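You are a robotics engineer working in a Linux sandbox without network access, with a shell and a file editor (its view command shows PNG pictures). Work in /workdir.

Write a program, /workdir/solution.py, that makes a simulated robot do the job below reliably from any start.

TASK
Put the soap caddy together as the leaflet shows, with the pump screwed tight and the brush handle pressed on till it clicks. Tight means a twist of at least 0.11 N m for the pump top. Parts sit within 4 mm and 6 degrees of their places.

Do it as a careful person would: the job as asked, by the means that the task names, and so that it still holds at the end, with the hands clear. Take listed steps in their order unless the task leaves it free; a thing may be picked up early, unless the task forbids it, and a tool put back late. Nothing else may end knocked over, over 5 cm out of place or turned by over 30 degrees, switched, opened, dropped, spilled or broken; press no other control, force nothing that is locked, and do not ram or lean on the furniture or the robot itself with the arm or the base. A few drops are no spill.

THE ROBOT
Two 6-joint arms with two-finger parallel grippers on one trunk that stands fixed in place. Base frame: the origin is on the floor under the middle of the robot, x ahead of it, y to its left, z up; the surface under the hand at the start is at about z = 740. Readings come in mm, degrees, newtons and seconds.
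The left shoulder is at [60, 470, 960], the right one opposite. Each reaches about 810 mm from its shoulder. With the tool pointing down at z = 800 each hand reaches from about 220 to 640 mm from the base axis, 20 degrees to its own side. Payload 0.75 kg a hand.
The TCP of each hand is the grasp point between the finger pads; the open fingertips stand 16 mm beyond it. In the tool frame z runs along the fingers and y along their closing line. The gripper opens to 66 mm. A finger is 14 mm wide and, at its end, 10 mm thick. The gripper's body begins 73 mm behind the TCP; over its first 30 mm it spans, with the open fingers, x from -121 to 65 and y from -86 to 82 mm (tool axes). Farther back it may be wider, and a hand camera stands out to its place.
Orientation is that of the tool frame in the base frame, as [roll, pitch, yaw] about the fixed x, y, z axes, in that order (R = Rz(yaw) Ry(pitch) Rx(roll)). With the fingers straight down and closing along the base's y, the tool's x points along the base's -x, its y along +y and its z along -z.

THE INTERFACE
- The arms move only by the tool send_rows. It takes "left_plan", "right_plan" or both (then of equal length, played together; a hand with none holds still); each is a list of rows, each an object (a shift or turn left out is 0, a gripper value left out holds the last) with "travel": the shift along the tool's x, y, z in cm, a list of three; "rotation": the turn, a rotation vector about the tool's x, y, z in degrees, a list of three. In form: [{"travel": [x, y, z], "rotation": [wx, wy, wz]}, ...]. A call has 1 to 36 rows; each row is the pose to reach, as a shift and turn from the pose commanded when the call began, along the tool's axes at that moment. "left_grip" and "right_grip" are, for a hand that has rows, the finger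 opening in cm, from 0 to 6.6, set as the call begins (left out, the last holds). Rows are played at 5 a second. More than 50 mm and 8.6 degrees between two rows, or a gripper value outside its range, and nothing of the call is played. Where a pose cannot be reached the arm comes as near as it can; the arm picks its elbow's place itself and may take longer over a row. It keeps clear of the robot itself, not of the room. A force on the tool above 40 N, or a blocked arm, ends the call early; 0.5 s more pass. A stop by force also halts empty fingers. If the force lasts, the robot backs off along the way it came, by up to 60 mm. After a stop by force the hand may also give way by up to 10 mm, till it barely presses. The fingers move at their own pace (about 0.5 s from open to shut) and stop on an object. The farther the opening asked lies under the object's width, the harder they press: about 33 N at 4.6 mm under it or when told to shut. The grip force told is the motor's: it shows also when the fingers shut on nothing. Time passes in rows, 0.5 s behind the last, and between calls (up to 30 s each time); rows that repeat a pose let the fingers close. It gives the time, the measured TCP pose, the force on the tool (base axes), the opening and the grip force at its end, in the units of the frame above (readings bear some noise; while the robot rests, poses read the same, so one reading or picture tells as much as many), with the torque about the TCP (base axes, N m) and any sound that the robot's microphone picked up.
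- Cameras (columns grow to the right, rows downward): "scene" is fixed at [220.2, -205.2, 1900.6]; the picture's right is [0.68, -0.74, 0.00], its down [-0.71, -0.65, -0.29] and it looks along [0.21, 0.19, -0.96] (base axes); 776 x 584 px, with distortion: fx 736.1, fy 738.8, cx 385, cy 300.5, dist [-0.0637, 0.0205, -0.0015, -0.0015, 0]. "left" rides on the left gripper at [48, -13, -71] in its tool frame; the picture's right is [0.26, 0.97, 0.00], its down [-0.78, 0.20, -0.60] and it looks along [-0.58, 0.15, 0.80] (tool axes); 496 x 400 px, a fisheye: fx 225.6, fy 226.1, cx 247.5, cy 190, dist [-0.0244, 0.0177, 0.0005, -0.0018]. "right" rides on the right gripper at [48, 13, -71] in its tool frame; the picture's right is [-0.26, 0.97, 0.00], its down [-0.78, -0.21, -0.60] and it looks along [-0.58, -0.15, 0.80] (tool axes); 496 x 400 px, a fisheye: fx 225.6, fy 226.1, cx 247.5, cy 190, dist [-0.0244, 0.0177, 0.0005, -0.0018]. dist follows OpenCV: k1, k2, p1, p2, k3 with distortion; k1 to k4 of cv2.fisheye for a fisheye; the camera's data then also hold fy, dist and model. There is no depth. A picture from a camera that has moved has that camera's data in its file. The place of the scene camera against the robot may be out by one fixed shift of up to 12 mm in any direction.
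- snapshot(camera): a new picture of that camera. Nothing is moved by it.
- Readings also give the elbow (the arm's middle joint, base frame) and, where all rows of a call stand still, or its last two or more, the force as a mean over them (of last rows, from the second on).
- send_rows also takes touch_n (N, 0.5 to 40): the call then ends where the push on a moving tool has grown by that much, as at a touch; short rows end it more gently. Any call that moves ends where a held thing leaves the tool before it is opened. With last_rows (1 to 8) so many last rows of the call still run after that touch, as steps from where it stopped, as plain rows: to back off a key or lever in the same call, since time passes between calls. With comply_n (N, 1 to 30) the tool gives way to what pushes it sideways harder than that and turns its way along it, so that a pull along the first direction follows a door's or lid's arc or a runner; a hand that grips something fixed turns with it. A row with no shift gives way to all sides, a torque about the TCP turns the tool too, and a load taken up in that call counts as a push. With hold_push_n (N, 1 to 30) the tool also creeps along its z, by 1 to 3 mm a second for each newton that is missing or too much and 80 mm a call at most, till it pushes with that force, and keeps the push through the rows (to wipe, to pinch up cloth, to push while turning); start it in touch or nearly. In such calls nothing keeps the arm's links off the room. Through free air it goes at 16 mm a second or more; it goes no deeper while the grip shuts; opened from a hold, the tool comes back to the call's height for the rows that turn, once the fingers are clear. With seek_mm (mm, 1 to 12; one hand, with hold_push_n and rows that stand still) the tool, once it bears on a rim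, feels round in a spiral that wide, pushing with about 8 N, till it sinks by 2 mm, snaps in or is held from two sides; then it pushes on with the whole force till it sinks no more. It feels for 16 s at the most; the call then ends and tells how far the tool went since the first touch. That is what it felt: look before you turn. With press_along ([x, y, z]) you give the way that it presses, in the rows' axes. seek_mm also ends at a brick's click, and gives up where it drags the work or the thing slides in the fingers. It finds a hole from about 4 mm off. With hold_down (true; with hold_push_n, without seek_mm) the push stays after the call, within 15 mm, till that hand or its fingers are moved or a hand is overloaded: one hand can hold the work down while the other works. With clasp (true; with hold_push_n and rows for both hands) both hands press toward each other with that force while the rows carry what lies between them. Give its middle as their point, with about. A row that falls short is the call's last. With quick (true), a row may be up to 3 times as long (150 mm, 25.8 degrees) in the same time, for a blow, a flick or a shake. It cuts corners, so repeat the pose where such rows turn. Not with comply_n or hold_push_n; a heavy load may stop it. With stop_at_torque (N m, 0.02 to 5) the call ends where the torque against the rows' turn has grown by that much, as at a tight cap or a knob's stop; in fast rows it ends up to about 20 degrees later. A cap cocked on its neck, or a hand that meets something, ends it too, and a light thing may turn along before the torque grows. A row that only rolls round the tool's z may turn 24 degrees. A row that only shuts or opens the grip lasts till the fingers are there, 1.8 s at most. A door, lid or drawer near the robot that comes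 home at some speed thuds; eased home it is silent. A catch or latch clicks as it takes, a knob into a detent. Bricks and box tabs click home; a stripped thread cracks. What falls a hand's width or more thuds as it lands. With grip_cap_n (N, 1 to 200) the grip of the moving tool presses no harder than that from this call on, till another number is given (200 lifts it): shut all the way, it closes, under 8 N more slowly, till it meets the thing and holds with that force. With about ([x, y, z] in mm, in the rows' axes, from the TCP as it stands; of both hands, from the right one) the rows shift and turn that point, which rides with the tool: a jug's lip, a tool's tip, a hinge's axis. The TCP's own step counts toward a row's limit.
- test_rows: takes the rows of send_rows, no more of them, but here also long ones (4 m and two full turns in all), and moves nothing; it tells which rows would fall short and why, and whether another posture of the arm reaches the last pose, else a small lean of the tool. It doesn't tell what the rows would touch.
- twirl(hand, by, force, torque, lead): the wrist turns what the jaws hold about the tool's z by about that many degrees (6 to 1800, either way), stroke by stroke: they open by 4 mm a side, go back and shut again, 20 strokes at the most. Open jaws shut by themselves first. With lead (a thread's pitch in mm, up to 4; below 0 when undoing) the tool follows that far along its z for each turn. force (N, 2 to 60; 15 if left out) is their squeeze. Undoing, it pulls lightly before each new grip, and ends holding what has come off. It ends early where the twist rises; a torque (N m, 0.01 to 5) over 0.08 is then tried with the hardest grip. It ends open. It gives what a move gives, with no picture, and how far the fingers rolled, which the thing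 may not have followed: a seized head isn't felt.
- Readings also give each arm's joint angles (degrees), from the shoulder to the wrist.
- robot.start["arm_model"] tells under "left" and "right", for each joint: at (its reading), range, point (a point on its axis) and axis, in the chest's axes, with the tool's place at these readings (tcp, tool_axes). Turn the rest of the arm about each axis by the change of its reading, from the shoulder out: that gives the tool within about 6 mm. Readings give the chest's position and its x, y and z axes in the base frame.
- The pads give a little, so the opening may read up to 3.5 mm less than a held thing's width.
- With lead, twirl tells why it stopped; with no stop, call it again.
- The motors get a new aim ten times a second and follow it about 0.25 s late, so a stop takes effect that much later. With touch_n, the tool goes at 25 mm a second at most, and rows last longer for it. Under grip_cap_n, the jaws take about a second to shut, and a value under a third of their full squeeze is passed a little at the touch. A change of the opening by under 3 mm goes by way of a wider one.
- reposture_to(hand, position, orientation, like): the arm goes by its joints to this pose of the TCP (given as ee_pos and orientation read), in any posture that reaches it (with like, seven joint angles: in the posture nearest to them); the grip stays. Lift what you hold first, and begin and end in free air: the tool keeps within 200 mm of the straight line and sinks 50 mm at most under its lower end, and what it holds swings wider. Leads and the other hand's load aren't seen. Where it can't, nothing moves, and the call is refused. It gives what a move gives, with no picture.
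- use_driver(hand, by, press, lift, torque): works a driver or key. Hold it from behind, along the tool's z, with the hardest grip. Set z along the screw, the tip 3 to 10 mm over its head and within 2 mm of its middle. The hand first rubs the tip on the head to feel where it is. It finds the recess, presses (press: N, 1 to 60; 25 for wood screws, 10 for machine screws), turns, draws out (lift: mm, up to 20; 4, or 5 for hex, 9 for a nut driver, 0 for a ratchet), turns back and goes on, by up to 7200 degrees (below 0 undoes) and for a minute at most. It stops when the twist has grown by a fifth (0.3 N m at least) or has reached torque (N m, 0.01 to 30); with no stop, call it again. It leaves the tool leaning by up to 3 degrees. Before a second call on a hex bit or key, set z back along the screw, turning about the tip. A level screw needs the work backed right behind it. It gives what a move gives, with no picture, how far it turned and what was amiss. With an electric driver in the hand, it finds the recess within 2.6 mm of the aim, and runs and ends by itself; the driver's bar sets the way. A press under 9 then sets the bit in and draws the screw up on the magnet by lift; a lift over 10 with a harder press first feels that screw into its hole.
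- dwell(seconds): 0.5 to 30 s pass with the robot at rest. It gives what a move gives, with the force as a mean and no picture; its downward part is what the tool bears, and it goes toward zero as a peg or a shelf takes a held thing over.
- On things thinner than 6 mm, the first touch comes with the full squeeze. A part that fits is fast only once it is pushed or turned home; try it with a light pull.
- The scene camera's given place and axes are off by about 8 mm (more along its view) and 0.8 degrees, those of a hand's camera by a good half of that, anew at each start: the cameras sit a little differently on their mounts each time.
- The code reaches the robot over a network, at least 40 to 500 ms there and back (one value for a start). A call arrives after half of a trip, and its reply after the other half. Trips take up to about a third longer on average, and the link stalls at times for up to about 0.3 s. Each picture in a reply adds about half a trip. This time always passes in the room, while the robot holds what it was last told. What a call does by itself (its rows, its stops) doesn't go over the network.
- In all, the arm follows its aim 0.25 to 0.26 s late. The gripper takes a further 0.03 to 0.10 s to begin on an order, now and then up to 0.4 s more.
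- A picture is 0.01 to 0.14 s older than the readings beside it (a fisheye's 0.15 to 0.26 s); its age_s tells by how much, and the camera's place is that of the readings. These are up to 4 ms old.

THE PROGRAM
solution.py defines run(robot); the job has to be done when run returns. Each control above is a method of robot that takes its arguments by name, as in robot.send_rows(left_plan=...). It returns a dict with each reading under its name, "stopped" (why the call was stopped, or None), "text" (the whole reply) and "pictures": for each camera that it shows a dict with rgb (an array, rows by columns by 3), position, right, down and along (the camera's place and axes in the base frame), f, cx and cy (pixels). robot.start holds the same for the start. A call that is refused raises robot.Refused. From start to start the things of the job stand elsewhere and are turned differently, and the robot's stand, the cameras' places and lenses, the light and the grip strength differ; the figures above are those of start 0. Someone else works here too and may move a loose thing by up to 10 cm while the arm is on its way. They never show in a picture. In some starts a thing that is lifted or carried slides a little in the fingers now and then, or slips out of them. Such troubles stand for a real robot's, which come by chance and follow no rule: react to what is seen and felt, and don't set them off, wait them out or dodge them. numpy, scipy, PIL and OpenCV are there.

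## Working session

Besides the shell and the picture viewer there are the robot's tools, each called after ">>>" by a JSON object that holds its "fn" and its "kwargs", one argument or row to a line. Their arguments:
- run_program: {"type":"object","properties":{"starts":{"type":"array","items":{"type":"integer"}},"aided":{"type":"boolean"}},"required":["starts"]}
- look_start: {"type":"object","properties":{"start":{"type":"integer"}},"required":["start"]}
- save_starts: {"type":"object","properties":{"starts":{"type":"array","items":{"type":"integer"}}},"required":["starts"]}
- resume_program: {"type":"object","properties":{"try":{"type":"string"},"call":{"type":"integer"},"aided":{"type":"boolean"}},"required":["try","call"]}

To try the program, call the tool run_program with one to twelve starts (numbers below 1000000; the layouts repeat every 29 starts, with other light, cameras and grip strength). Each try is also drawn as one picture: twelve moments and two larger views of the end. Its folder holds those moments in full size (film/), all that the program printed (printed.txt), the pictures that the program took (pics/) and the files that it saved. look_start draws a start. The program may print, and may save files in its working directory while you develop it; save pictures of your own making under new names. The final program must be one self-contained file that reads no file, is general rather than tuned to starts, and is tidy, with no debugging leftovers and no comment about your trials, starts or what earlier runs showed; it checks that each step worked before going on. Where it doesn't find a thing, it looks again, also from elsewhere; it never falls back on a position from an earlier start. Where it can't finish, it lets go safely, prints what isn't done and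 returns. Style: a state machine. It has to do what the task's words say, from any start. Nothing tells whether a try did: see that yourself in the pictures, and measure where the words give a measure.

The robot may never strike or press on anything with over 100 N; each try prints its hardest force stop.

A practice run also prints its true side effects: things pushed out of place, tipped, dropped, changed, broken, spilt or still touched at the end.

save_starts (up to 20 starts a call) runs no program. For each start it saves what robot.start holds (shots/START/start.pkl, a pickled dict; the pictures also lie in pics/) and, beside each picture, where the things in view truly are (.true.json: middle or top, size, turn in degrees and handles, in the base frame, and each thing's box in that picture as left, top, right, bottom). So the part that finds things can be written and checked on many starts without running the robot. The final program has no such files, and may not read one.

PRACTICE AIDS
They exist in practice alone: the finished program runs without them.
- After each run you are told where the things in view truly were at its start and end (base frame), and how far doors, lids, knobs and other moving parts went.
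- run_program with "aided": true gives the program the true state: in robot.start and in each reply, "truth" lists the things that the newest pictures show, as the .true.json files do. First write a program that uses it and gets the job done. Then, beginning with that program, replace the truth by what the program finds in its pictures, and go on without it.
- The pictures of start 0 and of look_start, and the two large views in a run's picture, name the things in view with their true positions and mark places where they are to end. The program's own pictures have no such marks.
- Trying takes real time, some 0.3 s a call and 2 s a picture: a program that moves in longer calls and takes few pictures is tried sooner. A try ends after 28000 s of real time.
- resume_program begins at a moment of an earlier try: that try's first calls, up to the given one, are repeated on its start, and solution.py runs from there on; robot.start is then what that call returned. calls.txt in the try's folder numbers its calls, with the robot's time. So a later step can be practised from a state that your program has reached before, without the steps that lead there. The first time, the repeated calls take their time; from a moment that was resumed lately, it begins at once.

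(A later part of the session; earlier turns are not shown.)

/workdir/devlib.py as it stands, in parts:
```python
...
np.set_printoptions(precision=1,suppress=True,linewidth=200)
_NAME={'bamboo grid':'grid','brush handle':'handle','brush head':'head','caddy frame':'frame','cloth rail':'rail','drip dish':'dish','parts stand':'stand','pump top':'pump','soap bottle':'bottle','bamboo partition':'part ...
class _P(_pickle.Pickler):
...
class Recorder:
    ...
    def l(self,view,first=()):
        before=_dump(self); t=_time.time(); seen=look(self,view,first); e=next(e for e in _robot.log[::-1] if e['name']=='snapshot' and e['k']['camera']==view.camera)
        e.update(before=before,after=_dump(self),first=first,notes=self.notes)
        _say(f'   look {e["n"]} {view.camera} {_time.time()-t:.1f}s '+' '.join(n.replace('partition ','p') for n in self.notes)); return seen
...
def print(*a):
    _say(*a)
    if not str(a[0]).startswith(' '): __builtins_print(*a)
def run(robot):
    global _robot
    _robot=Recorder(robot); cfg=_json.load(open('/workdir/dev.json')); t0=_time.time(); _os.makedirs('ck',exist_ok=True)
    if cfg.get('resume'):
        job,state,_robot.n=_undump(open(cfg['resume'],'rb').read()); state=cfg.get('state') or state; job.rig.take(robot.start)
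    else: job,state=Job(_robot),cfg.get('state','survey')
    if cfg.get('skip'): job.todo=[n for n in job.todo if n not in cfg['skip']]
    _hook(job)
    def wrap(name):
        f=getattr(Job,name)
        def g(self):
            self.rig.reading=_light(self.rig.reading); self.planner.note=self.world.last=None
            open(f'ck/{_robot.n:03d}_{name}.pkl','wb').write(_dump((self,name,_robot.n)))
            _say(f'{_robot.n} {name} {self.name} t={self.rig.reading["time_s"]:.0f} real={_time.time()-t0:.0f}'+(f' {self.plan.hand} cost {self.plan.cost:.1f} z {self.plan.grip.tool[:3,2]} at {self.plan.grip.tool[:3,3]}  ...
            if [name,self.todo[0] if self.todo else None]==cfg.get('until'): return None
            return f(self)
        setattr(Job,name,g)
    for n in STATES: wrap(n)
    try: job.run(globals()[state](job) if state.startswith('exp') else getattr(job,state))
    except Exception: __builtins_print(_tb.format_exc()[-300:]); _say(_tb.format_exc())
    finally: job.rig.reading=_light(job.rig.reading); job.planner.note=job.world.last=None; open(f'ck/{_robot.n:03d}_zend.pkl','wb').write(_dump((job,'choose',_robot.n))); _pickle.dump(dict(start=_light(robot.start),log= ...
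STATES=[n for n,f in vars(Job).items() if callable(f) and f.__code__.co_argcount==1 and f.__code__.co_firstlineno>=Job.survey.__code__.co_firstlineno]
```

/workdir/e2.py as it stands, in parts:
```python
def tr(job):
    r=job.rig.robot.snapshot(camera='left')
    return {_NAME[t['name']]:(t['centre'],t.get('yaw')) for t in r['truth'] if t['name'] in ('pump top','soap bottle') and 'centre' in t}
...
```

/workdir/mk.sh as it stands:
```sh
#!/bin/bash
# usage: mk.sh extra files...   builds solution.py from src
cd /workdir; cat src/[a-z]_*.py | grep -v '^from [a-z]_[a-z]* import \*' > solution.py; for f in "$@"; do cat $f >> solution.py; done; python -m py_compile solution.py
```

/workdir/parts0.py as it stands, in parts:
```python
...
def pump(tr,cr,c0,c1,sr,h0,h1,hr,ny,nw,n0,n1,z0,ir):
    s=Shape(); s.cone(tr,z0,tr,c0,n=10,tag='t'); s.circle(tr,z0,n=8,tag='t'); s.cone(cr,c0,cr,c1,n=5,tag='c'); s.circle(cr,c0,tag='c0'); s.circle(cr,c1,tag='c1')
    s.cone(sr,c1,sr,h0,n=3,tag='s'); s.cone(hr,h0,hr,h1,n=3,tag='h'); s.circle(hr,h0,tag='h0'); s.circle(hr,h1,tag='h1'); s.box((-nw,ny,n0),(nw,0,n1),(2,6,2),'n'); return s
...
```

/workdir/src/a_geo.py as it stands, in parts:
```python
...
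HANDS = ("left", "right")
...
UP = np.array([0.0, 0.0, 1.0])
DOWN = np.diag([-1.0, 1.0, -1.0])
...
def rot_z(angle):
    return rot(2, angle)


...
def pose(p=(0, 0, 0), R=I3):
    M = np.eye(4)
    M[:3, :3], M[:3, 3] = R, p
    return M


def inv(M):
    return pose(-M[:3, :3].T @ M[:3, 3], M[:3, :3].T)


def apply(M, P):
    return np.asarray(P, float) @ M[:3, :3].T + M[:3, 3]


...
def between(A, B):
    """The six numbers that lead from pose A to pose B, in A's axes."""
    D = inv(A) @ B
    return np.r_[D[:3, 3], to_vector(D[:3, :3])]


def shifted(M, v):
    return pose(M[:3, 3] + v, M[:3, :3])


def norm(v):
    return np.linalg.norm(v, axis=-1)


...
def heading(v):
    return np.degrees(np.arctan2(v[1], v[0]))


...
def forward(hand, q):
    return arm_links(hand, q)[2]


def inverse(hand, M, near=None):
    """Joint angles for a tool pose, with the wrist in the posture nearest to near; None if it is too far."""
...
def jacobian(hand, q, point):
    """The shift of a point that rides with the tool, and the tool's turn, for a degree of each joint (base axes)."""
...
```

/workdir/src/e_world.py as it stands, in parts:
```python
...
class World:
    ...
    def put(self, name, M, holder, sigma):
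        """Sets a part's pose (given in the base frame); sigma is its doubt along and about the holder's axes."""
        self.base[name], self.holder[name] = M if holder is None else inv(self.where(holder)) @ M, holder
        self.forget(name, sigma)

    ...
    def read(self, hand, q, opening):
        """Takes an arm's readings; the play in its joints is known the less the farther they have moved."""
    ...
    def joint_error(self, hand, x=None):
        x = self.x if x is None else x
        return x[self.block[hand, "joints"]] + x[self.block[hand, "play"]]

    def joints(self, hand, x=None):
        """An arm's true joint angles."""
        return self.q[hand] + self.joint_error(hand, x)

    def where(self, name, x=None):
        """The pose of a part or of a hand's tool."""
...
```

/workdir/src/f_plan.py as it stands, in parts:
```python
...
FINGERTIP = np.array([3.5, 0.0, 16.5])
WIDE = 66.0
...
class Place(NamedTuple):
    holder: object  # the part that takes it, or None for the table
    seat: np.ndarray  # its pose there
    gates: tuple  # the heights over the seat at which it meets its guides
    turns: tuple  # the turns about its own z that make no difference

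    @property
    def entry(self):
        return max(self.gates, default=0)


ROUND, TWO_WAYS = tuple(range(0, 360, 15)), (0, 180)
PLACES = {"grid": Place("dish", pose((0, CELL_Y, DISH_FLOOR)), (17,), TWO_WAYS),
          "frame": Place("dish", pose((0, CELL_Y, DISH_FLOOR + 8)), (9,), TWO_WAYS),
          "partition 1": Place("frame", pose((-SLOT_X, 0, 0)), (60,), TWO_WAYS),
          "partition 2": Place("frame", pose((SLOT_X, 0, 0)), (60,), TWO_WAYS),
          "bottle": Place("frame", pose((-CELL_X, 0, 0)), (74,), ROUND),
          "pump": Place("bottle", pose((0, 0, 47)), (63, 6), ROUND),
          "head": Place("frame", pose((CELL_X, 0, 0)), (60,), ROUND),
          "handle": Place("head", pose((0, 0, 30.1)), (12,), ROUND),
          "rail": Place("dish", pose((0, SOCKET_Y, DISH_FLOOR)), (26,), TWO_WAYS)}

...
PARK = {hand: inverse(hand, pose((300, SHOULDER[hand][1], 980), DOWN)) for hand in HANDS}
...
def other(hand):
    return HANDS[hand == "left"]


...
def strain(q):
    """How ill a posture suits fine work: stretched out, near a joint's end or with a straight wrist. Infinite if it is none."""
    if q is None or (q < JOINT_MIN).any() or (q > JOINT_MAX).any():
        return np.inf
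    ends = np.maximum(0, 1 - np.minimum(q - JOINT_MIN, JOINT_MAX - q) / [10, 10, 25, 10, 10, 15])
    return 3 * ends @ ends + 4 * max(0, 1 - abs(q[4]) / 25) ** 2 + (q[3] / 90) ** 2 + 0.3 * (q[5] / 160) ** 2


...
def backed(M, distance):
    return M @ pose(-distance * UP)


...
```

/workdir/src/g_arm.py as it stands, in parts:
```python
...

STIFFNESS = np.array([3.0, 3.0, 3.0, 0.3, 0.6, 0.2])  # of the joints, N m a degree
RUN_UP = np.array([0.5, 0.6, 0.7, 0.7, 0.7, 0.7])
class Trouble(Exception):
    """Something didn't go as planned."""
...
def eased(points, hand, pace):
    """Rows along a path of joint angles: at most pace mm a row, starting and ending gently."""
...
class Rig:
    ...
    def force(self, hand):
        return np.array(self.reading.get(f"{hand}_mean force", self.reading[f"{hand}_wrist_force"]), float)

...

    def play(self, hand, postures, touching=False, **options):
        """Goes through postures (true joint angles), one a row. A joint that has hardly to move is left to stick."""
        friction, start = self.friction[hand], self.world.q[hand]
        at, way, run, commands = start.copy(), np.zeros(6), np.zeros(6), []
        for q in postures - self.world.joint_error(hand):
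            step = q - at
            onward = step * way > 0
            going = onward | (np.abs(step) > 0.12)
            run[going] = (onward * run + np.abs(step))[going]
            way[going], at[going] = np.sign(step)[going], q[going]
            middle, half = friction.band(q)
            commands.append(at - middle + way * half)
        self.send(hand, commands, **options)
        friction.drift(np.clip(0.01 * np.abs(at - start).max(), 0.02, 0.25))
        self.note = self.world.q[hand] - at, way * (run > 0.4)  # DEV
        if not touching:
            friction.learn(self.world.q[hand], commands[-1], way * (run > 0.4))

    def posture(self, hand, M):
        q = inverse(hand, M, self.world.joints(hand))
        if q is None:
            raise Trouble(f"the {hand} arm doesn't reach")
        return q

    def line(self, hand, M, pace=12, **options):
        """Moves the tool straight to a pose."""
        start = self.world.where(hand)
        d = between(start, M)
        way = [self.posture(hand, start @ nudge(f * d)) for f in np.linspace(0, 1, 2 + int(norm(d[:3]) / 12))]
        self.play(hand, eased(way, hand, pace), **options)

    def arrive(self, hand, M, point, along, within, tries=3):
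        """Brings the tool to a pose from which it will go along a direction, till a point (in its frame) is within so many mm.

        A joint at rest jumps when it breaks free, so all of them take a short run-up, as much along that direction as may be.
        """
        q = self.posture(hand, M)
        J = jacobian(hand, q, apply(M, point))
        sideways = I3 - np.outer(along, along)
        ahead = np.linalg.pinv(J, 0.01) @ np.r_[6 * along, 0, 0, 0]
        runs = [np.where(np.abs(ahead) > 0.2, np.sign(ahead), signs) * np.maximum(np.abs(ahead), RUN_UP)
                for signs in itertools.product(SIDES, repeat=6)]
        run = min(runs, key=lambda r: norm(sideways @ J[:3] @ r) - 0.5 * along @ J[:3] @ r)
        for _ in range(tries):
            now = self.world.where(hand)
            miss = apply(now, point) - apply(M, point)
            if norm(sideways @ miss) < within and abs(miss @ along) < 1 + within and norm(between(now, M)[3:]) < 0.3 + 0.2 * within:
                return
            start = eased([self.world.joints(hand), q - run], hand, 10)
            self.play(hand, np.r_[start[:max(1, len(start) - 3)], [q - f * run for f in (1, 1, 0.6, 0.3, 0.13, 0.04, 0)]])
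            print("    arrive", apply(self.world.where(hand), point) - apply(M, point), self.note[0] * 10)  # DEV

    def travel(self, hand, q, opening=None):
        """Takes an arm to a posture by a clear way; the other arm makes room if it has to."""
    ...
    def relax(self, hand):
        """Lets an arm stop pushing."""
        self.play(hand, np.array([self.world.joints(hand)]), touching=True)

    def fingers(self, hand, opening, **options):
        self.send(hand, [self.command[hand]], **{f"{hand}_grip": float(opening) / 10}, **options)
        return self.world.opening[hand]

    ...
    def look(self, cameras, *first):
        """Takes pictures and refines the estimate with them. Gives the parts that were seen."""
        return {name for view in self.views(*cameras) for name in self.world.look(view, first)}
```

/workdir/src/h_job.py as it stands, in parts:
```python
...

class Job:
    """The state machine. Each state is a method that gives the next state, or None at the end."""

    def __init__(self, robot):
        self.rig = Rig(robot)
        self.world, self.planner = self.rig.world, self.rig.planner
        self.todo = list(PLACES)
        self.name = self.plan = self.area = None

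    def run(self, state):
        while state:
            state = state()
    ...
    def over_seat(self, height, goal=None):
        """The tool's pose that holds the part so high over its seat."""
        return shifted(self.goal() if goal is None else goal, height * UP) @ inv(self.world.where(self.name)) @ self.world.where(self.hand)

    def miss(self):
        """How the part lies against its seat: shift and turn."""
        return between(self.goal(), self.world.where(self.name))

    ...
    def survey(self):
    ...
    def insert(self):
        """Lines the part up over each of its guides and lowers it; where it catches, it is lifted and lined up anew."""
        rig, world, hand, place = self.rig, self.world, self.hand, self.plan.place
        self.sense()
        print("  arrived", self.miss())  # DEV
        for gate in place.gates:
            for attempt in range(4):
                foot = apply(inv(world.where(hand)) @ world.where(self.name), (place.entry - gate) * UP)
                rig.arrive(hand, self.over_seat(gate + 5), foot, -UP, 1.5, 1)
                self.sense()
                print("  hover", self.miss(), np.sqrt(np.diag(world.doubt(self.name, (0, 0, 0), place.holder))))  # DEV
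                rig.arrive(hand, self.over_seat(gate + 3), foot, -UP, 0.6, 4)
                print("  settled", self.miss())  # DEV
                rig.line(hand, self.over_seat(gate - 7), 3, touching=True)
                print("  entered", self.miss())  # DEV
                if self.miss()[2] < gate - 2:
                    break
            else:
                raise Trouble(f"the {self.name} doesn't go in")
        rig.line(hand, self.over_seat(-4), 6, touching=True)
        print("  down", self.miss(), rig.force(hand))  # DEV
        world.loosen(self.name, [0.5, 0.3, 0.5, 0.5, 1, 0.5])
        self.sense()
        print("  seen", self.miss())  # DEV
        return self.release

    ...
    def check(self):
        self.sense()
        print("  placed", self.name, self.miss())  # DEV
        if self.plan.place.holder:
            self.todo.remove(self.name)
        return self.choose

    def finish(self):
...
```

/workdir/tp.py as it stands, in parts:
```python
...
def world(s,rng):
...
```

View /workdir/v/a.png

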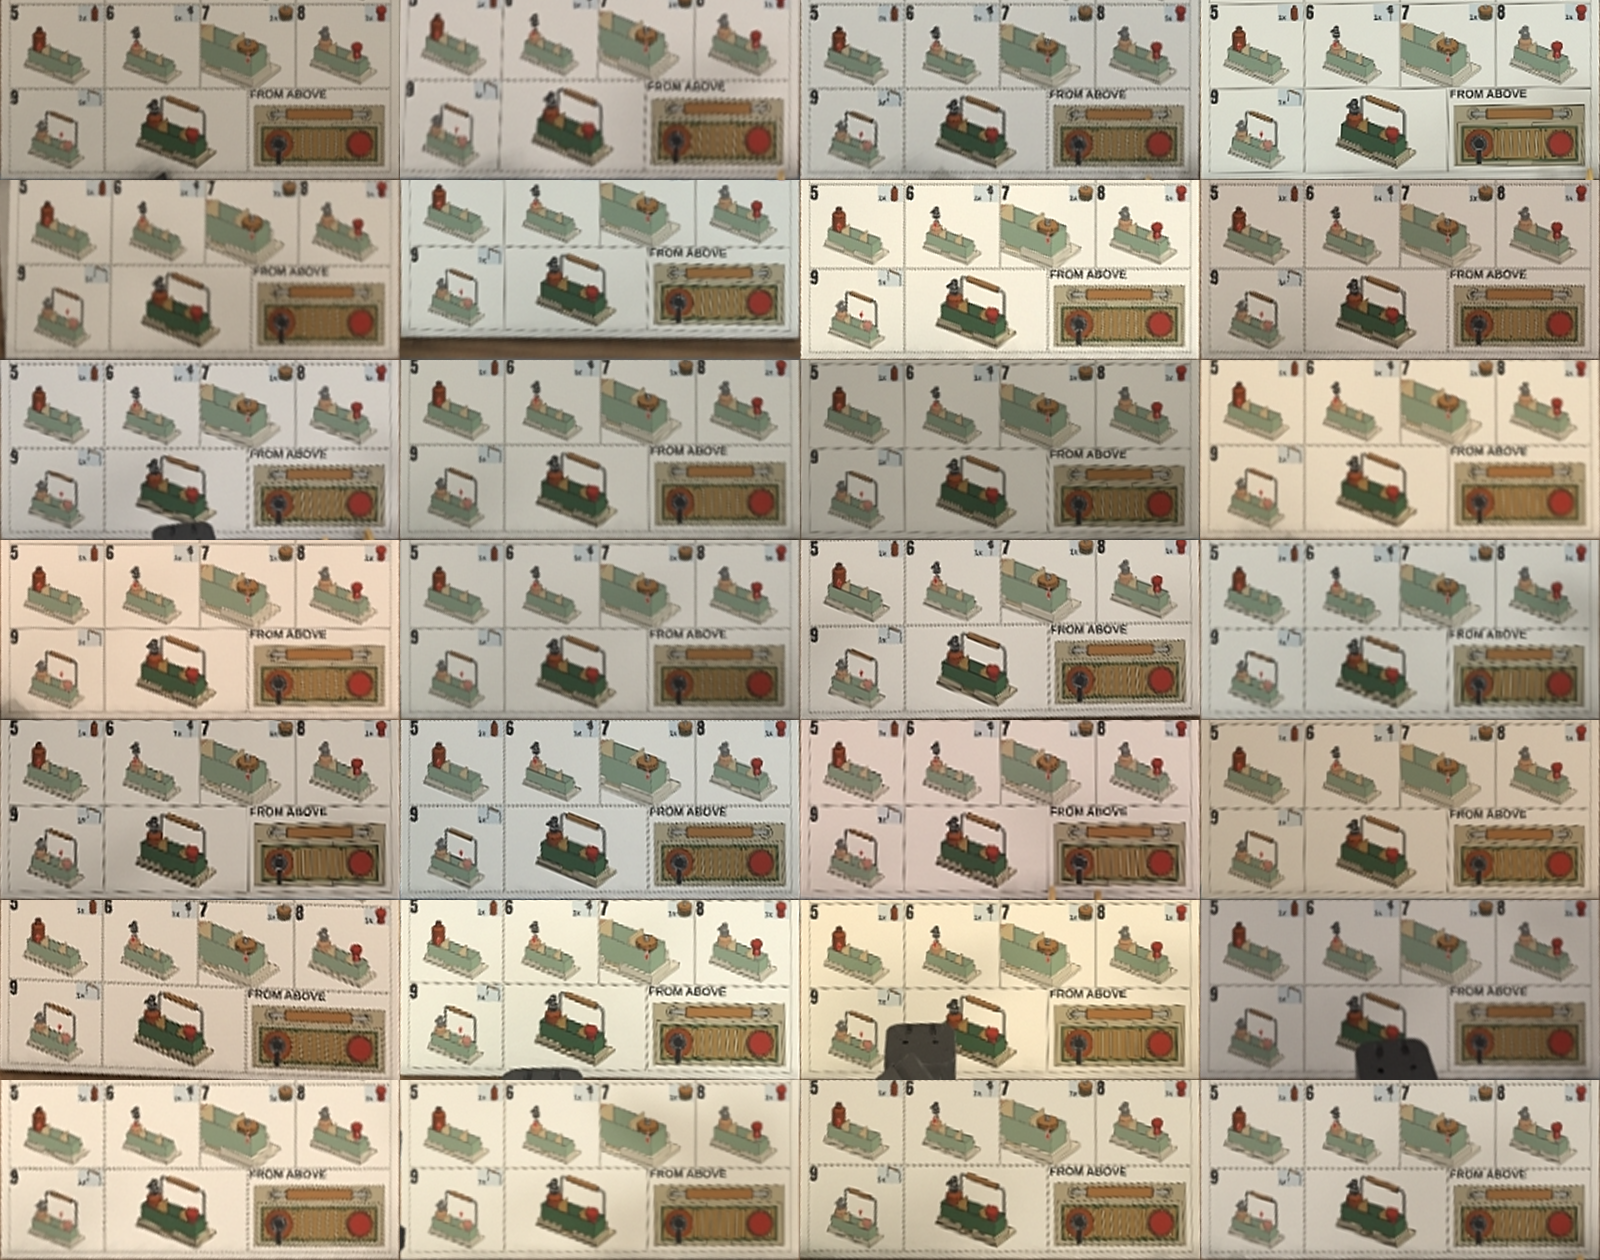

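```bash
cd /workdir && python - <<'E'
p='src/g_arm.py'; s=open(p).read()
s=s.replace("STIFFNESS = np.array([3.0, 3.0, 3.0, 0.3, 0.6, 0.2])","STIFFNESS = np.array([3.5, 3.8, 3.8, 3.2, 3.8, 0.19])")
s=s.replace('''    def play(self, hand, postures, touching=False, **options):
        """Goes through postures (true joint angles), one a row. A joint that has hardly to move is left to stick."""''','''    def play(self, hand, postures, touching=False, pushes=0.0, at_point=FINGERTIP, **options):
        """Goes through postures (true joint angles), one a row. A joint that has hardly to move is left to stick.

        pushes are the newtons with which a point of the tool is to bear down in each row.
        """''')
s=s.replace("        for q in postures - self.world.joint_error(hand):\n            step = q - at","        for true, push in zip(postures, np.broadcast_to(pushes, len(postures))):\n            q = true - self.world.joint_error(hand)\n            step = q - at")
s=s.replace("            commands.append(at - middle + way * half)","            torque = -push * np.degrees(jacobian(hand, true, apply(forward(hand, true), at_point))[2]) / 1000\n            commands.append(at - middle + way * half + torque / STIFFNESS)")
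open(p,'w').write(s)
E
cat >> e2.py <<'E'
def exp3(job):
    rig,w=job.rig,job.world; h='left'
    M=backed(w.where(h),-46)
    for stroke,F in enumerate((15,24,24,33)):
        rig.line(h,backed(M,4),**{'left_grip':4.6})
        rig.arrive(h,M,np.zeros(3),-UP,0.8)
        print(' stroke',stroke,'width',rig.fingers(h,0),between(M,w.where(h)),rig.force(h),rig.reading['left_moment'],tr(job))
        q0=w.joints(h)
        rig.play(h,np.array([q0]*4),True,np.linspace(F/4,F,4),np.zeros(3))
        print('   pushed',between(M,w.where(h)),rig.force(h))
        for k in range(2):
            rig.play(h,np.array([q0+np.r_[0,0,0,0,0,k*90+j*7.5] for j in range(1,13)]),True,F,np.zeros(3))
            print('  ',k,between(M@pose(R=rot_z(90*k+90)),w.where(h)),rig.force(h),rig.reading['left_moment'],'lag %.2f'%(rig.command[h][5]-w.q[h][5]),[l for l in rig.reading['text'].split('\n') if 'sound' in l or 'heard' in l],tr(job))
            r=[rig.robot.dwell(seconds=0.5) for _ in range(4)]; print('     ',[x['left_moment'][2] for x in r])
        if stroke==0: print(r[0]['text'])
        rig.relax(h); rig.fingers(h,46)
        rig.line(h,backed(w.where(h),46))
        rig.play(h,eased([w.joints(h),w.joints(h)-np.r_[0,0,0,0,0,180]],h,30))
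        print('  free',rig.force(h),rig.reading['left_moment'],'lag %.2f'%(rig.command[h][5]-w.q[h][5]))
E
./mk.sh devlib.py e2.py; echo '{"resume":"/workdir/runs/022_start8/ck/340_zend.pkl","state":"exp3"}' > dev.json
```

```text
(no output)
```

>>> {"fn": "resume_program", "kwargs": {
  "try": "022_start8",
  "call": 340,
  "aided": true
}}

```text
start 8: the program ran to its end; ended at 888 s after 85 calls; force stops 0; side effects: none; picture: runs/023_start8/film.png
truly, at the start (base frame, mm): drip dish middle [321.0, 153.0, 758.0], turned -88.0 degrees; bamboo grid middle [500.0, 186.0, 744.0], turned -19.0 degrees; caddy frame middle [553.0, 380.0, 770.0], turned 68.0 degrees; bamboo partition middle [572.0, -37.0, 785.0], turned -98.0 degrees; bamboo partition middle [566.0, -82.0, 785.0], turned -98.0 degrees; soap bottle middle [460.0, 72.0, 795.0], turned -165.0 degrees; brush head middle [385.0, -110.0, 761.0], turned -102.0 degrees; cloth rail middle [374.0, 393.0, 747.0], turned -99.0 degrees; pump top middle [410.0, 10.0, 756.0], turned -38.0 degrees; brush handle middle [289.0, -18.0, 767.0], turned -117.0 degrees; parts stand middle [565.0, -87.0, 781.0], turned -98.0 degrees; teal mailer left inner wall middle [313.0, -306.0, 741.0], turned to 0.0 degrees (shut 90.0, open 0.0); hose nozzle middle [405.0, 540.0, 762.0], turned -90.0 degrees; teal mailer left wall top middle [313.0, -340.0, 741.0], turned to 0.0 degrees (shut 90.0, open 0.0); check valve middle [300.0, 517.0, 754.0], turned -90.0 degrees; teal mailer left outer wall middle [313.0, -375.0, 741.0], turned to -0.0 degrees (shut 90.0, open 0.0)
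truly, at the end (base frame, mm): drip dish middle [321.0, 153.0, 758.0], turned -88.0 degrees; bamboo grid middle [307.0, 154.0, 754.0], turned -89.0 degrees; caddy frame middle [306.0, 152.0, 788.0], turned -88.0 degrees; bamboo partition middle [307.0, 111.0, 795.0], turned -89.0 degrees; bamboo partition middle [304.0, 193.0, 795.0], turned -88.0 degrees; soap bottle middle [303.0, 220.0, 813.0], turned -174.0 degrees; brush head middle [385.0, -110.0, 761.0], turned -102.0 degrees; cloth rail middle [374.0, 393.0, 747.0], turned -99.0 degrees; pump top middle [313.0, 221.0, 847.0], turned 95.0 degrees; brush handle middle [289.0, -18.0, 767.0], turned -117.0 degrees; teal mailer middle [313.0, -500.0, 741.0], turned -90.0 degrees; teal mailer front wall middle [223.0, -500.0, 741.0], turned to 0.0 degrees (shut 90.0, open 0.0); teal mailer left outer wall middle [313.0, -375.0, 741.0], turned to -0.0 degrees (shut 90.0, open 0.0); teal mailer back wall middle [404.0, -500.0, 741.0], turned to -0.0 degrees (shut 90.0, open 0.0); teal mailer left front ear middle [224.0, -384.0, 741.0], turned to -0.0 degrees (shut 90.0, open 0.0); teal mailer left wall top middle [313.0, -340.0, 741.0], turned to 0.0 degrees (shut 90.0, open 0.0)
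truly, parts that move: teal mailer left inner wall turns from 90 (shut) to 0 (open) degrees: 0 at the start, 0 to 0 on the way, 0 at the end; teal mailer left wall top turns from 90 (shut) to 0 (open) degrees: 0 at the start, 0 to 0 on the way, 0 at the end; teal mailer left outer wall turns from 90 (shut) to 0 (open) degrees: -0 at the start, -0 to -0 on the way, -0 at the end; teal mailer front wall turns from 90 (shut) to 0 (open) degrees: 0 at the start, 0 to 0 on the way, 0 at the end; teal mailer back wall turns from 90 (shut) to 0 (open) degrees: -0 at the start, -0 to -0 on the way, -0 at the end; teal mailer left front ear turns from 90 (shut) to 0 (open) degrees: -0 at the start, -0 to -0 on the way, -0 at the end
time_s: 770.7
left_ee_pos: [308.2, 217.7, 873.0]
left_orientation: [-176.0, -4.2, -20.1]
left_wrist_force: [-0.3, 0.1, 16.1]
left_mean force: [0.12, -0.64, 15.56]
left_moment: [-0.1, 0.05, 0.04]
left_gripper_width: 29.2
left_grip_force: 32.8
left_joint angles: [48.6, 8.7, 0.0, 117.2, -7.0, 52.5, -147.3]
left_elbow: [128.1, 388.6, 1249.1]
right_ee_pos: [296.2, -473.5, 982.4]
right_orientation: [-179.3, -1.0, 177.0]
right_wrist_force: [0.1, -0.3, 0.7]
right_mean force: [0.06, 0.12, 0.07]
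right_moment: [-0.03, -0.06, -0.05]
right_gripper_width: 41.7
right_grip_force: 0.1
right_joint angles: [-0.4, -20.4, 0.0, 125.9, -0.6, 75.7, 2.8]
right_elbow: [9.9, -471.8, 1261.6]
chest position: [-0.0, -0.3, 960.0]
chest axes: [[1.0, 0.0, 0.0002], [0.0, 1.0, 0.0001], [-0.0002, -0.0001, 1.0]]
calls 425 real 130
```

```bash
cd /workdir && grep -v arrive runs/023_start8/trace.txt | sed "s/'bottle'/b/;s/'pump'/p/;s/\.0,/,/g"
```

```text
 stroke 0 width 29.2 [ 0.2  0.2  0.4 -0.2 -0.1  0.2] [ 0.8 -0.5  4.1] [0.23, -0.05, -0.01] {b: ([305, 220, 813.0], 169.0), p: ([315, 218, 847.0], 77.0)}
   pushed [ 0.6  0.2  1.  -0.2 -0.2  0.2] [ 1.3 -1.6 17.3]
   0 [-0.4 -1.5  1.   0.1  0.2 -0.8] [ 0.5 -1.1 12.2] [-0.12, 0.21, 0.11] lag 0.90 [] {b: ([304, 220, 813.0], 80.0), p: ([302, 210, 847.0], -11.0)}
      [0.08, 0.05, 0.06, 0.06]
   1 [-0.8 -1.   1.4  0.4 -0.1 -0.9] [ 0.7 -0.8 14.9] [-0.16, 0.08, 0.12] lag 0.97 [] {b: ([305, 221, 813.0], -10.0), p: ([295, 223, 847.0], -101.0)}
      [0.04, 0.06, 0.06, 0.03]
time_s: 770.7
left_ee_pos: [308.2, 217.7, 873.0]
left_orientation: [-176, -4.2, -20.1]
left_wrist_force: [-0.3, 0.1, 16.1]
left_mean force: [0.12, -0.64, 15.56]
left_moment: [-0.1, 0.05, 0.04]
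left_gripper_width: 29.2
left_grip_force: 32.8
left_joint angles: [48.6, 8.7, 0, 117.2, -7, 52.5, -147.3]
left_elbow: [128.1, 388.6, 1249.1]
right_ee_pos: [296.2, -473.5, 982.4]
right_orientation: [-179.3, -1, 177.0]
right_wrist_force: [0.1, -0.3, 0.7]
right_mean force: [0.06, 0.12, 0.07]
right_moment: [-0.03, -0.06, -0.05]
right_gripper_width: 41.7
right_grip_force: 0.1
right_joint angles: [-0.4, -20.4, 0, 125.9, -0.6, 75.7, 2.8]
right_elbow: [9.9, -471.8, 1261.6]
chest position: [-0, -0.3, 960.0]
chest axes: [[1, 0, 0.0002], [0, 1, 0.0001], [-0.0002, -0.0001, 1.0]]
  free [-0.9 -0.1 -0.2] [-0.1, -0.03, -0.01] lag 0.07
 stroke 1 width 28.9 [ 0.2 -0.2  0.1 -0.2 -0.1  0.2] [0.3 0.2 3.4] [-0.12, 0.06, 0.05] {b: ([305, 221, 813.0], -10.0), p: ([295, 222, 847.0], -101.0)}
   pushed [ 0.3  0.8  0.8 -0.4 -0.   0.2] [ 1.4  0.4 23.8]
   0 [ 1.  -2.9  3.   0.6  0.5 -1.5] [ 1.6 -1.7 23. ] [-0.11, 0.13, 0.25] lag 1.55 [] {b: ([303, 222, 812.0], -91.0), p: ([303, 232, 847.0], 177.0)}
      [0.11, 0.1, 0.08, 0.09]
   1 [-3.3 -0.8  2.9  0.6 -0.5 -0.5] [-0.9 -0.5 14.9] [-0.12, 0.21, 0.19] lag 0.87 [] {b: ([303, 221, 813.0], 178.0), p: ([313, 221, 847.0], 87.0)}
      [0.08, 0.1, 0.08, 0.07]
  free [ 0.5 -1.2  0.1] [0.1, 0.05, -0.01] lag -0.34
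 stroke 2 width 28.4 [-0.4  0.3  0.4 -0.  -0.2 -0.1] [ 0.6 -0.8  5.1] [0.03, 0.24, 0.02] {b: ([303, 221, 813.0], 178.0), p: ([314, 220, 847.0], 87.0)}
   pushed [-0.2  0.6  1.  -0.1 -0.2 -0.2] [ 1.8 -1.2 25.4]
   0 [ 1.  -2.   2.   0.1  0.2 -1.7] [ 0.3 -1.6 23. ] [-0.19, 0.08, 0.21] lag 1.52 [] {b: ([304, 224, 813.0], 93.0), p: ([304, 214, 847.0], 1.0)}
      [0.09, 0.07, 0.03, 0.06]
   1 [-1.7  0.2  2.4  0.2 -0.1 -1.5] [-0.9 -0.3 19.5] [-0.13, 0.13, 0.2] lag 1.41 [] {b: ([306, 220, 813.0], 3.0), p: ([296, 220, 847.0], -89.0)}
      [0.08, 0.11, 0.11, 0.08]
  free [ 0.9 -0.4  0.2] [-0.03, 0.03, 0.03] lag -0.35
 stroke 3 width 28.4 [ 0.4 -0.3  0.  -0.2  0.   0.2] [0.  0.5 4.5] [0.03, 0.24, 0.01] {b: ([306, 220, 813.0], 3.0), p: ([296, 219, 847.0], -88.0)}
   pushed [ 0.8  0.7  1.4 -0.2 -0.   0. ] [ 1.3 -1.  31.9]
   0 [ 2.  -2.5  2.4  0.7  0.4 -1.9] [-0.3  0.8 31.1] [-0.28, 0.05, 0.3] lag 1.65 [] {b: ([303, 221, 812.0], -83.0), p: ([302, 231, 846.0], -175.0)}
      [0.16, 0.12, 0.12, 0.13]
   1 [-2.2  0.6  2.8  0.3 -0.4 -1.6] [-0.4 -0.6 25.2] [-0.14, 0.18, 0.32] lag 1.86 [] {b: ([302, 220, 812.0], -174.0), p: ([312, 221, 847.0], 95.0)}
      [0.13, 0.13, 0.07, 0.09]
  free [ 0.9 -0.8  0.3] [0.11, 0.05, 0.0] lag -0.26
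```

```bash
cd /workdir
python - <<'E'
p='src/f_plan.py'; s=open(p).read()
s=s.replace("    turns: tuple  # the turns about its own z that make no difference\n","    turns: tuple  # the turns about its own z that make no difference\n    push: float = 5.0  # the newtons that take it home\n")
s=s.replace("pose((0, 0, 47)), (63, 6),","pose((0, 0, 47.5)), (62.5, 5.5),").replace("(12,), ROUND)","(12,), ROUND, 25)").replace("(26,), TWO_WAYS)","(26,), TWO_WAYS, 12)")
open(p,'w').write(s)
p='src/g_arm.py'; s=open(p).read()
s=s.replace('''    def arrive(self''','''    def press(self, hand, M, force, point):
        """Takes the tool to a pose where it is in touch, and lets a point of it (in its frame) bear down with a force."""
        postures = eased([self.world.joints(hand), self.posture(hand, M)], hand, 4)
        pushes = np.r_[np.zeros(len(postures)), np.linspace(0, force, 2 + int(force / 4))[1:], force, force]
        self.play(hand, postures[np.minimum(np.arange(len(pushes)), len(postures) - 1)], True, pushes, point)

    def arrive(self''')
open(p,'w').write(s)
p='src/h_job.py'; s=open(p).read()
s=s.replace('''        rig.line(hand, self.over_seat(-4), 6, touching=True)
        print("  down", self.miss(), rig.force(hand))  # DEV
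''','''        rig.line(hand, self.over_seat(0), 6, touching=True)
        print("  down", self.miss(), rig.force(hand), rig.reading.keys() - rig.robot.start.keys())  # DEV
        rig.press(hand, shifted(world.where(hand), -UP), place.push, (inv(world.where(hand)) @ world.where(self.name))[:3, 3])
        print("  pressed", self.miss(), rig.force(hand), [l for l in rig.reading["text"].split("\\n") if not l.startswith(("left", "right", "chest", "time"))])  # DEV
''')
s=s.replace('''        if self.plan.place.holder:
            self.todo.remove(self.name)
        return self.choose
''','''        if self.plan.place.holder and self.name == "pump":
            return self.wind
        if self.plan.place.holder:
            self.todo.remove(self.name)
        return self.choose

    def over_collar(self, hand, height, roll):
        """The posture with the tool upright, so high over where it grips the pump's collar, and the wrist at that roll."""
        q = inverse(hand, pose(apply(self.world.where("pump"), (COLLAR_GRIP + height) * UP), DOWN))
        return None if q is None else np.r_[q[:5], roll]

    def wind(self):
        """Brings a hand over the pump, with the nozzle between the fingers and the wrist wound back."""
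        rig, world = self.rig, self.world
        hand = min(HANDS, key=lambda h: strain(self.over_collar(h, OVER_NOZZLE, 0)))
        self.plan = self.plan._replace(hand=hand)
        rig.travel(other(hand), PARK[other(hand)])
        rig.travel(hand, self.over_collar(hand, OVER_NOZZLE, self.first_roll()), WIDE)
        rig.look([hand], "pump")
        self.strokes = 0
        return self.stroke

    def first_roll(self):
        tool = forward(self.hand, self.over_collar(self.hand, 0, 0))
        return np.clip(heading(tool[:3, :3].T @ self.world.where("pump")[:3, 1]) % 180 - 180, -155, -25)

    def take_collar(self):
        rig, hand, roll = self.rig, self.hand, self.first_roll()
        way = [self.world.joints(hand)] + [self.over_collar(hand, h, roll) for h in (OVER_NOZZLE, OVER_NOZZLE / 2, 0)]
        rig.play(hand, eased(way, hand, 34), **{f"{hand}_grip": 4.8})
        rig.arrive(hand, forward(hand, way[-1]), np.zeros(3), -UP, 2.0)
        if not 25 < rig.fingers(hand, 0) < 32:
            raise Trouble("the fingers missed the pump's collar")

    def leave_collar(self, turned, sunk):
        rig, world, hand = self.rig, self.world, self.hand
        rig.relax(hand)
        rig.fingers(hand, 48)
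        world.put("pump", world.where("pump") @ pose(-sunk * UP, rot_z(-turned)), "bottle", [0.5, 0.5, 1.5, 0.5, 0.5, 6])
        rig.line(hand, backed(world.where(hand), OVER_NOZZLE))

    def stroke(self):
        """Half a turn of the pump. The hand bears down, so that the bottle stands still till the thread is tight."""
        rig, world, hand = self.rig, self.world, self.hand
        self.take_collar()
        start, twists = world.joints(hand), []
        down = (rig.posture(hand, shifted(world.where(hand), -PITCH / 2 * UP)) - start) * [1, 1, 1, 1, 1, 0]
        for rows in np.array_split(np.linspace(0, 1, 24), 3):
            rig.play(hand, start + rows[:, None] * (down + [0, 0, 0, 0, 0, 180]), True, SCREW_PUSH * np.minimum(0.4 + 10 * rows, 1), np.zeros(3))
            twists.append(rig.reading[f"{hand}_moment"][2])
        tight = np.mean(twists[1:]) > TIGHT_READING
        print("  twists", twists, rig.force(hand), (inv(world.where("bottle")) @ world.where("pump"))[:3, 3], world.where(hand)[:3, 3])  # DEV
        self.leave_collar(180, 0 if tight else PITCH / 2)
        rig.look([hand], "pump")
        self.strokes += 1
        if tight:
            return self.face
        if self.strokes > 12:
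            raise Trouble("the pump doesn't get tight")
        return self.stroke

    def face(self):
        """Turns the bottle by its pump till the nozzle points to the front, and sets it in the middle of its cell."""
        rig, world, hand = self.rig, self.world, self.hand
        goal = self.planner.goal(PLACES["bottle"])
        turn = (heading(world.where("pump")[:3, 0]) - heading(goal[:3, 0]) + 20) % 360 - 20
        off = (goal - world.where("bottle"))[:3, 3] * [1, 1, 0]
        print("  face", turn, off)  # DEV
        if abs(turn) < 3 and norm(off) < 1.5:
            self.todo.remove("pump")
            return self.choose
        self.take_collar()
        turn = min(turn, 160 - world.joints(hand)[5])
        end = rig.posture(hand, shifted(world.where(hand), off))
        rig.play(hand, eased([world.joints(hand), end + [0, 0, 0, 0, 0, turn]], hand, 34), True)
        world.put("bottle", shifted(world.where("bottle"), off), "frame", [1.5, 1.5, 0.3, 0.3, 0.3, 1])
        self.leave_collar(turn, 0)
        rig.look([hand], "bottle", "pump")
        return self.face
''')
s=s.replace("\n\n\nclass Job","\nCOLLAR_GRIP, OVER_NOZZLE, PITCH = 76.0, 47.0, 3.0\nSCREW_PUSH, TIGHT_READING = 21.0, 0.15\n\n\nclass Job")
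open(p,'w').write(s)
s=open('devlib.py').read()
s=s.replace("f.__code__.co_firstlineno>=Job.survey.__code__.co_firstlineno]","f.__code__.co_firstlineno>=Job.survey.__code__.co_firstlineno and n not in('first_roll','take_collar')]")
s=s.replace("    if cfg.get('skip')","    job.todo=cfg.get('todo',job.todo)\n    if cfg.get('skip')")
open('devlib.py','w').write(s)
E
./mk.sh devlib.py; echo '{"resume":"/workdir/runs/020_start8/ck/206_choose.pkl","state":"wind","todo":["pump","head","handle","rail"]}' > dev.json
```

```text
(no output)
```

>>> {"fn": "resume_program", "kwargs": {
  "try": "020_start8",
  "call": 206,
  "aided": true
}}

```text
start 8: the program ran to its end; ended at 897 s after 139 calls; force stops 1, the hardest at 49 N; side effects: none; picture: runs/024_start8/film.png
truly, at the start (base frame, mm): drip dish middle [321.0, 153.0, 758.0], turned -88.0 degrees; bamboo grid middle [500.0, 186.0, 744.0], turned -19.0 degrees; caddy frame middle [553.0, 380.0, 770.0], turned 68.0 degrees; bamboo partition middle [572.0, -37.0, 785.0], turned -98.0 degrees; bamboo partition middle [566.0, -82.0, 785.0], turned -98.0 degrees; soap bottle middle [460.0, 72.0, 795.0], turned -165.0 degrees; brush head middle [385.0, -110.0, 761.0], turned -102.0 degrees; cloth rail middle [374.0, 393.0, 747.0], turned -99.0 degrees; pump top middle [410.0, 10.0, 756.0], turned -38.0 degrees; brush handle middle [289.0, -18.0, 767.0], turned -117.0 degrees; parts stand middle [565.0, -87.0, 781.0], turned -98.0 degrees; teal mailer left inner wall middle [313.0, -306.0, 741.0], turned to 0.0 degrees (shut 90.0, open 0.0); hose nozzle middle [405.0, 540.0, 762.0], turned -90.0 degrees; teal mailer left wall top middle [313.0, -340.0, 741.0], turned to 0.0 degrees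 (shut 90.0, open 0.0); check valve middle [300.0, 517.0, 754.0], turned -90.0 degrees; teal mailer left outer wall middle [313.0, -375.0, 741.0], turned to -0.0 degrees (shut 90.0, open 0.0)
truly, at the end (base frame, mm): drip dish middle [321.0, 153.0, 758.0], turned -88.0 degrees; bamboo grid middle [307.0, 153.0, 754.0], turned -89.0 degrees; caddy frame middle [307.0, 153.0, 788.0], turned -89.0 degrees; bamboo partition middle [307.0, 112.0, 795.0], turned -89.0 degrees; bamboo partition middle [305.0, 194.0, 795.0], turned -89.0 degrees; soap bottle middle [306.0, 223.0, 813.0], turned -4.0 degrees; brush head middle [310.0, 82.0, 779.0], turned 125.0 degrees; cloth rail middle [368.0, 396.0, 747.0], turned -101.0 degrees; pump top middle [296.0, 223.0, 847.0], turned -87.0 degrees; brush handle middle [310.0, 82.0, 818.0], turned -144.0 degrees; hose nozzle middle [405.0, 540.0, 762.0], turned -90.0 degrees; check valve middle [300.0, 517.0, 754.0], turned -90.0 degrees; check valve middle [300.0, 565.0, 754.0], turned -90.0 degrees; hose nozzle middle [405.0, 610.0, 762.0], turned -90.0 degrees; compression nut middle [310.0, 635.0, 751.0], turned -90.0 degrees; inlet pipe middle [535.0, 635.0, 805.0], turned -90.0 degrees
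truly, parts that move: teal mailer left inner wall turns from 90 (shut) to 0 (open) degrees: 0 at the start, 0 to 0 on the way, 0 at the end; teal mailer left wall top turns from 90 (shut) to 0 (open) degrees: 0 at the start, 0 to 0 on the way, 0 at the end; teal mailer left outer wall turns from 90 (shut) to 0 (open) degrees: -0 at the start, -0 to -0 on the way, -0 at the end; teal mailer front wall turns from 90 (shut) to 0 (open) degrees: 0 at the start, 0 to 0 on the way, 0 at the end; teal mailer back wall turns from 90 (shut) to 0 (open) degrees: -0 at the start, -0 to -0 on the way, -0 at the end; teal mailer left front ear turns from 90 (shut) to 0 (open) degrees: -0 at the start, -0 to -0 on the way, -0 at the end; teal mailer left back ear turns from 90 (shut) to 0 (open) degrees: 0 at the start, 0 to 0 on the way, 0 at the end; teal mailer left lid wing turns from 90 (shut) to 0 (open) degrees: 0 at the start, 0 to 0 on the way, 0 at the end
n.py", line 1409, in send
    raise Trouble(f"the {hand} arm stopped: {self.reading['stopped']}")
<run_path>.Trouble: the left arm stopped: stopped in row 1 (left hand): the force on the tool passed its limit at 49 N (the readings are from after the stop); the commanded pose is now the measured one

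calls 345 real 453
```

```bash
cd /workdir && grep -v arrive\  runs/024_start8/trace.txt | cut -c1-170
```

```text
206 wind pump t=524 real=0
   look 209 left 1.4s pump 0.75/2 frame 0.75/5 dish 0.88/1 rail 1.00/0 p1 0.91/6 p2 0.95/0 bottle 0.53/1
209 stroke pump t=537 real=11
  twists [0.09, 0.11, 0.11] [ 2.7 -3.1 14.5] [-0.3 -0.3 46.7] [302.5 224.6 879.5]
   look 218 left 1.7s pump 0.79/1 frame 0.65/1 dish 0.93/3 rail 1.00/2 grid 0.72/5 p2 0.89/2 p1 0.89/3 bottle 0.29/1
218 stroke pump t=553 real=34
  twists [0.05, 0.07, 0.07] [-0.6  0.3 25.8] [-0.9 -0.7 45.6] [302.7 224.4 878.3]
   look 227 left 1.4s pump 0.81/1 frame 0.65/3 dish 0.92/1 rail 1.00/1 grid 0.67/2 p2 0.85/1 p1 0.88/1
227 stroke pump t=574 real=58
  twists [0.06, 0.07, 0.12] [-2.3  1.3 23.7] [-1.2 -0.4 44.2] [305.2 224.1 876.7]
   look 236 left 1.7s pump 0.81/2 frame 0.68/4 dish 0.90/3 rail 1.00/5 grid 0.61/3 p2 0.87/0 p1 0.86/1 bottle 0.43/0
236 stroke pump t=596 real=85
  twists [0.08, 0.09, 0.06] [-1.7  0.5 25.1] [-1.3 -0.  42.9] [305.8 224.5 875.7]
   look 245 left 1.6s pump 0.74/0 frame 0.67/2 dish 0.89/2 rail 1.00/1 grid 0.61/2 p2 0.87/0 p1 0.86/1
245 stroke pump t=617 real=111
  twists [0.06, 0.07, 0.07] [-0.7 -2.1 23.4] [-1.3  0.3 41.6] [306.  224.6 874.3]
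   look 254 left 1.7s pump 0.83/0 frame 0.69/2 dish 0.92/2 rail 1.00/1 grid 0.58/2 p2 0.92/0 p1 0.90/0 bottle 0.45/0
254 stroke pump t=638 real=134
  twists [0.03, 0.11, 0.13] [ 1.1 -1.9 26.1] [-1.5  0.6 40.3] [306.5 225.1 873. ]
   look 264 left 1.4s pump 0.81/0 frame 0.66/1 dish 0.90/2 rail 1.00/0 grid 0.58/2 p2 0.88/0 p1 0.90/0
264 stroke pump t=662 real=159
  twists [0.27, 0.23, 0.19] [ 0.   0.3 22.7] [-1.7  0.8 38.7] [305.8 224.6 870.2]
   look 273 left 1.7s pump 0.80/3 frame 0.66/7 dish 0.87/2 rail 1.00/1 grid 0.54/1 p2 0.93/0 p1 0.92/0 bottle 0.38/0
273 face pump t=683 real=185
  face -8.431529011344324 [ 0.2  0.8 -0. ]
   look 280 left 1.7s pump 0.66/2 bottle 0.73/9 frame 0.70/2 dish 0.83/5 rail 0.99/1 p2 0.95/1 p1 0.83/0
280 face pump t=699 real=199
  face 0.047996542625796224 [ 0.1 -0.  -0. ]
280 choose pump t=699 real=199
280 approach head t=699 real=202 right cost 3.0 z [-0.1 -0.1 -1. ] at [ 3.8  3.8 47.2] to frame
   look 282 right 0.6s head 0.91/0 stand 0.98/9 dish 0.99/0 handle 0.99/5
   look 284 right 0.7s head 0.89/0 dish 0.80/3 handle 0.98/1
284 grip head t=711 real=213
  at grip [-0.3 -0.4 -2.2  0.  -0.3 -0.1] tip 773.621258622521 [-0.4 -1.1  6.2]
  width 10.3 of 9.2 [-0.3 -0.3 -2.5 -0.2 -0.4 -0.1] 33.3
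287 lift head t=717 real=216
   look 289 right 0.8s head 0.80/0 dish 0.82/1 handle 0.98/0 frame 0.82/1
289 carry head t=719 real=221
290 watch head t=727 real=227
291 insert head t=747 real=261
   look 292 right 0.7s frame 0.74/0 head 0.81/0 stand 0.93/19 dish 0.96/4 p2 0.87/1
   look 293 left 0.7s frame 0.91/3 head 0.69/2 dish 0.86/7 stand 0.90/15 p2 0.91/1
  arrived [-2.8 -3.5 75.5  0.1  0.3 -0. ]
   look 295 right 1.0s frame 0.72/2 head 0.75/0 stand 0.94/1 dish 0.98/1 p2 0.86/1
   look 296 left 1.0s frame 0.86/1 head 0.72/1 dish 0.84/2 stand 0.91/1 p2 0.88/0
  hover [-0.9 -0.3 66.3 -0.1  0.3  0. ] [0.3 0.3 0.2 0.4 0.3 1.6]
  settled [ 2.2  0.3 59.4  0.1 -0.4  0. ]
  entered [ 0.9 -0.3 52.8  0.1 -0.2  0. ]
  down [-0.7  0.5  2.3  0.2  0.1 -0. ] [0.3 0.5 1.5] {"right joints allow a turn about the tool's z of"}
  pressed [-0.1  0.4  1.6  0.2 -0.   0. ] [-1.6 -2.9  0.6] []
   look 304 right 0.6s frame 0.70/1 head 0.17/1 p2 0.71/1 dish 0.97/0 stand 0.97/1
   look 305 left 0.6s frame 0.81/1 head - dish 0.86/1 stand 0.90/0 p2 0.94/0
  seen [-0.4  0.7  1.4  0.2  0.  -0. ]
305 release head t=769 real=293
308 check head t=776 real=298
   look 309 right 1.2s frame 0.72/2 head 0.48/4 stand 0.92/1 dish 0.97/0 p2 0.87/0 handle 0.97/6
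   look 310 left 0.8s frame 0.83/1 head - dish 0.83/1 stand 0.91/0 p2 0.92/0
  placed head [-0.4  0.7  1.2  0.2  0.  -0. ]
310 choose head t=776 real=303
310 approach handle t=776 real=306 left cost 1.5 z [-0.2  0.1 -1. ] at [ 3.7 -2.1 45.8] to head
   look 313 left 1.1s handle 1.00/1 dish 0.75/2 frame 0.56/12 stand 0.94/11 p2 0.90/17
   look 315 left 0.5s handle 1.00/0 dish 0.76/1 frame 0.55/2 stand 0.93/1
315 grip handle t=819 real=354
  at grip [ 0.3 -0.4 -1.3  0.   0.1 -0.1] tip 771.0199333095298 [ 1.4 -0.4  1.5]
  width 38.0 of 39.6 [ 0.3 -0.3 -1.   0.   0.1 -0.1] 32.8
318 lift handle t=825 real=358
   look 320 left 0.8s handle 0.88/1 dish 0.78/0 frame 0.55/3 stand 0.93/0 p2 0.88/9
320 carry handle t=827 real=362
321 watch handle t=832 real=366
323 insert handle t=852 real=390
   look 324 left 1.5s handle 0.74/0 head 0.34/0 frame 0.74/1 dish 0.91/4 p2 0.78/6 stand 0.92/2 p1 0.86/1
   look 325 right 1.4s handle 0.57/0 head 0.21/1 frame 0.71/2 dish 0.66/3 pump 0.90/1 rail 0.85/5
  arrived [-1.1  0.3 24.2  0.3  0.8 -0. ]
   look 327 left 1.4s handle 0.62/0 head 0.25/1 frame 0.70/3 dish 0.92/3 p2 0.82/1 stand 0.91/0 p1 0.86/1
   look 328 right 1.5s handle 0.48/0 head 0.18/1 frame 0.69/2 dish 0.68/1 pump 0.91/0 rail 0.89/1
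  hover [-0.1  0.6 16.5 -0.4  0.   0. ] [1.2 1.2 0.8 1.2 1.1 1.9]
  settled [-0.1  0.6 16.5 -0.4  0.   0. ]
  entered [-0.2  0.8  3.7  0.1  0.2 -0. ]
  down [ 0.7 -0.   1.9 -0.  -0.1 -0. ] [ 0.8  0.1 10.7] {'heard', "left joints allow a turn about the tool's z of"}
  pressed [ 0.6  0.3  1.4 -0.2 -0.1 -0. ] [ 0.   0.6 25.9] []
   look 332 left 1.3s handle 0.51/0 head 0.14/0 frame 0.70/1 p2 0.77/1 dish 0.84/4 stand 0.94/1
   look 333 right 1.6s handle 0.51/1 head 0.17/0 frame 0.74/2 dish 0.65/3 pump 0.91/2 rail 0.88/1
  seen [ 1.   0.6  1.1 -0.1 -0.2 -0. ]
333 release handle t=868 real=422
336 check handle t=876 real=429
   look 337 left 1.4s handle 0.64/1 head 0.10/1 frame 0.70/2 dish 0.95/1 stand 0.90/1 p2 0.85/1 p1 0.86/1
   look 338 right 1.6s handle 0.60/0 head 0.15/1 frame 0.70/1 dish 0.71/1 pump 0.91/1 rail 0.90/0
  placed handle [ 0.9 -0.   1.8 -0.5 -0.6 -0. ]
338 choose handle t=876 real=435
338 approach rail t=876 real=437 left cost 4.6 z [-0.6  0.8 -0. ] at [  8.3  -5.8 135.2] to dish
   look 340 left 0.5s rail 0.96/2 dish 0.57/4
   look 342 left 0.3s rail 0.95/1
342 grip rail t=891 real=449
  at grip [-4.  -0.5 -5.6 -0.6  0.4  1.2] tip 746.6077333504549 [-9.4 -4.  26.6]
Traceback (most recent call last):
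  File "solution.py", line 1844, in run
    try: job.run(globals()[state](job) if state.startswith('exp') else getattr(job,state))
         ~~~~~~~^^^^^^^^^^^^^^^^^^^^^^^^^^^^^^^^^^^^^^^^^^^^^^^^^^^^^^^^^^^^^^^^^^^^^^^^^^
  File "solution.py", line 1518, in run
    state = state()
  File "solution.py", line 1841, in g
    return f(self)
  File "solution.py", line 1624, in grip
    width = rig.fingers(hand, 0)
  File "solution.py", line 1489, in fingers
    self.send(hand, [self.command[hand]], **{f"{hand}_grip": float(opening) / 10}, **options)
    ~~~~~~~~~^^^^^^^^^^^^^^^^^^^^^^^^^^^^^^^^^^^^^^^^^^^^^^^^^^^^^^^^^^^^^^^^^^^^^^^^^^^^^^^^
  File "solution.py", line 1409, in send
    raise Trouble(f"the {hand} arm stopped: {self.reading['stopped']}")
<run_path>.Trouble: the left arm stopped: stopped in row 1 (left hand): the force on the tool passed its limit at 49 N (the readings are from after the stop); the command
```

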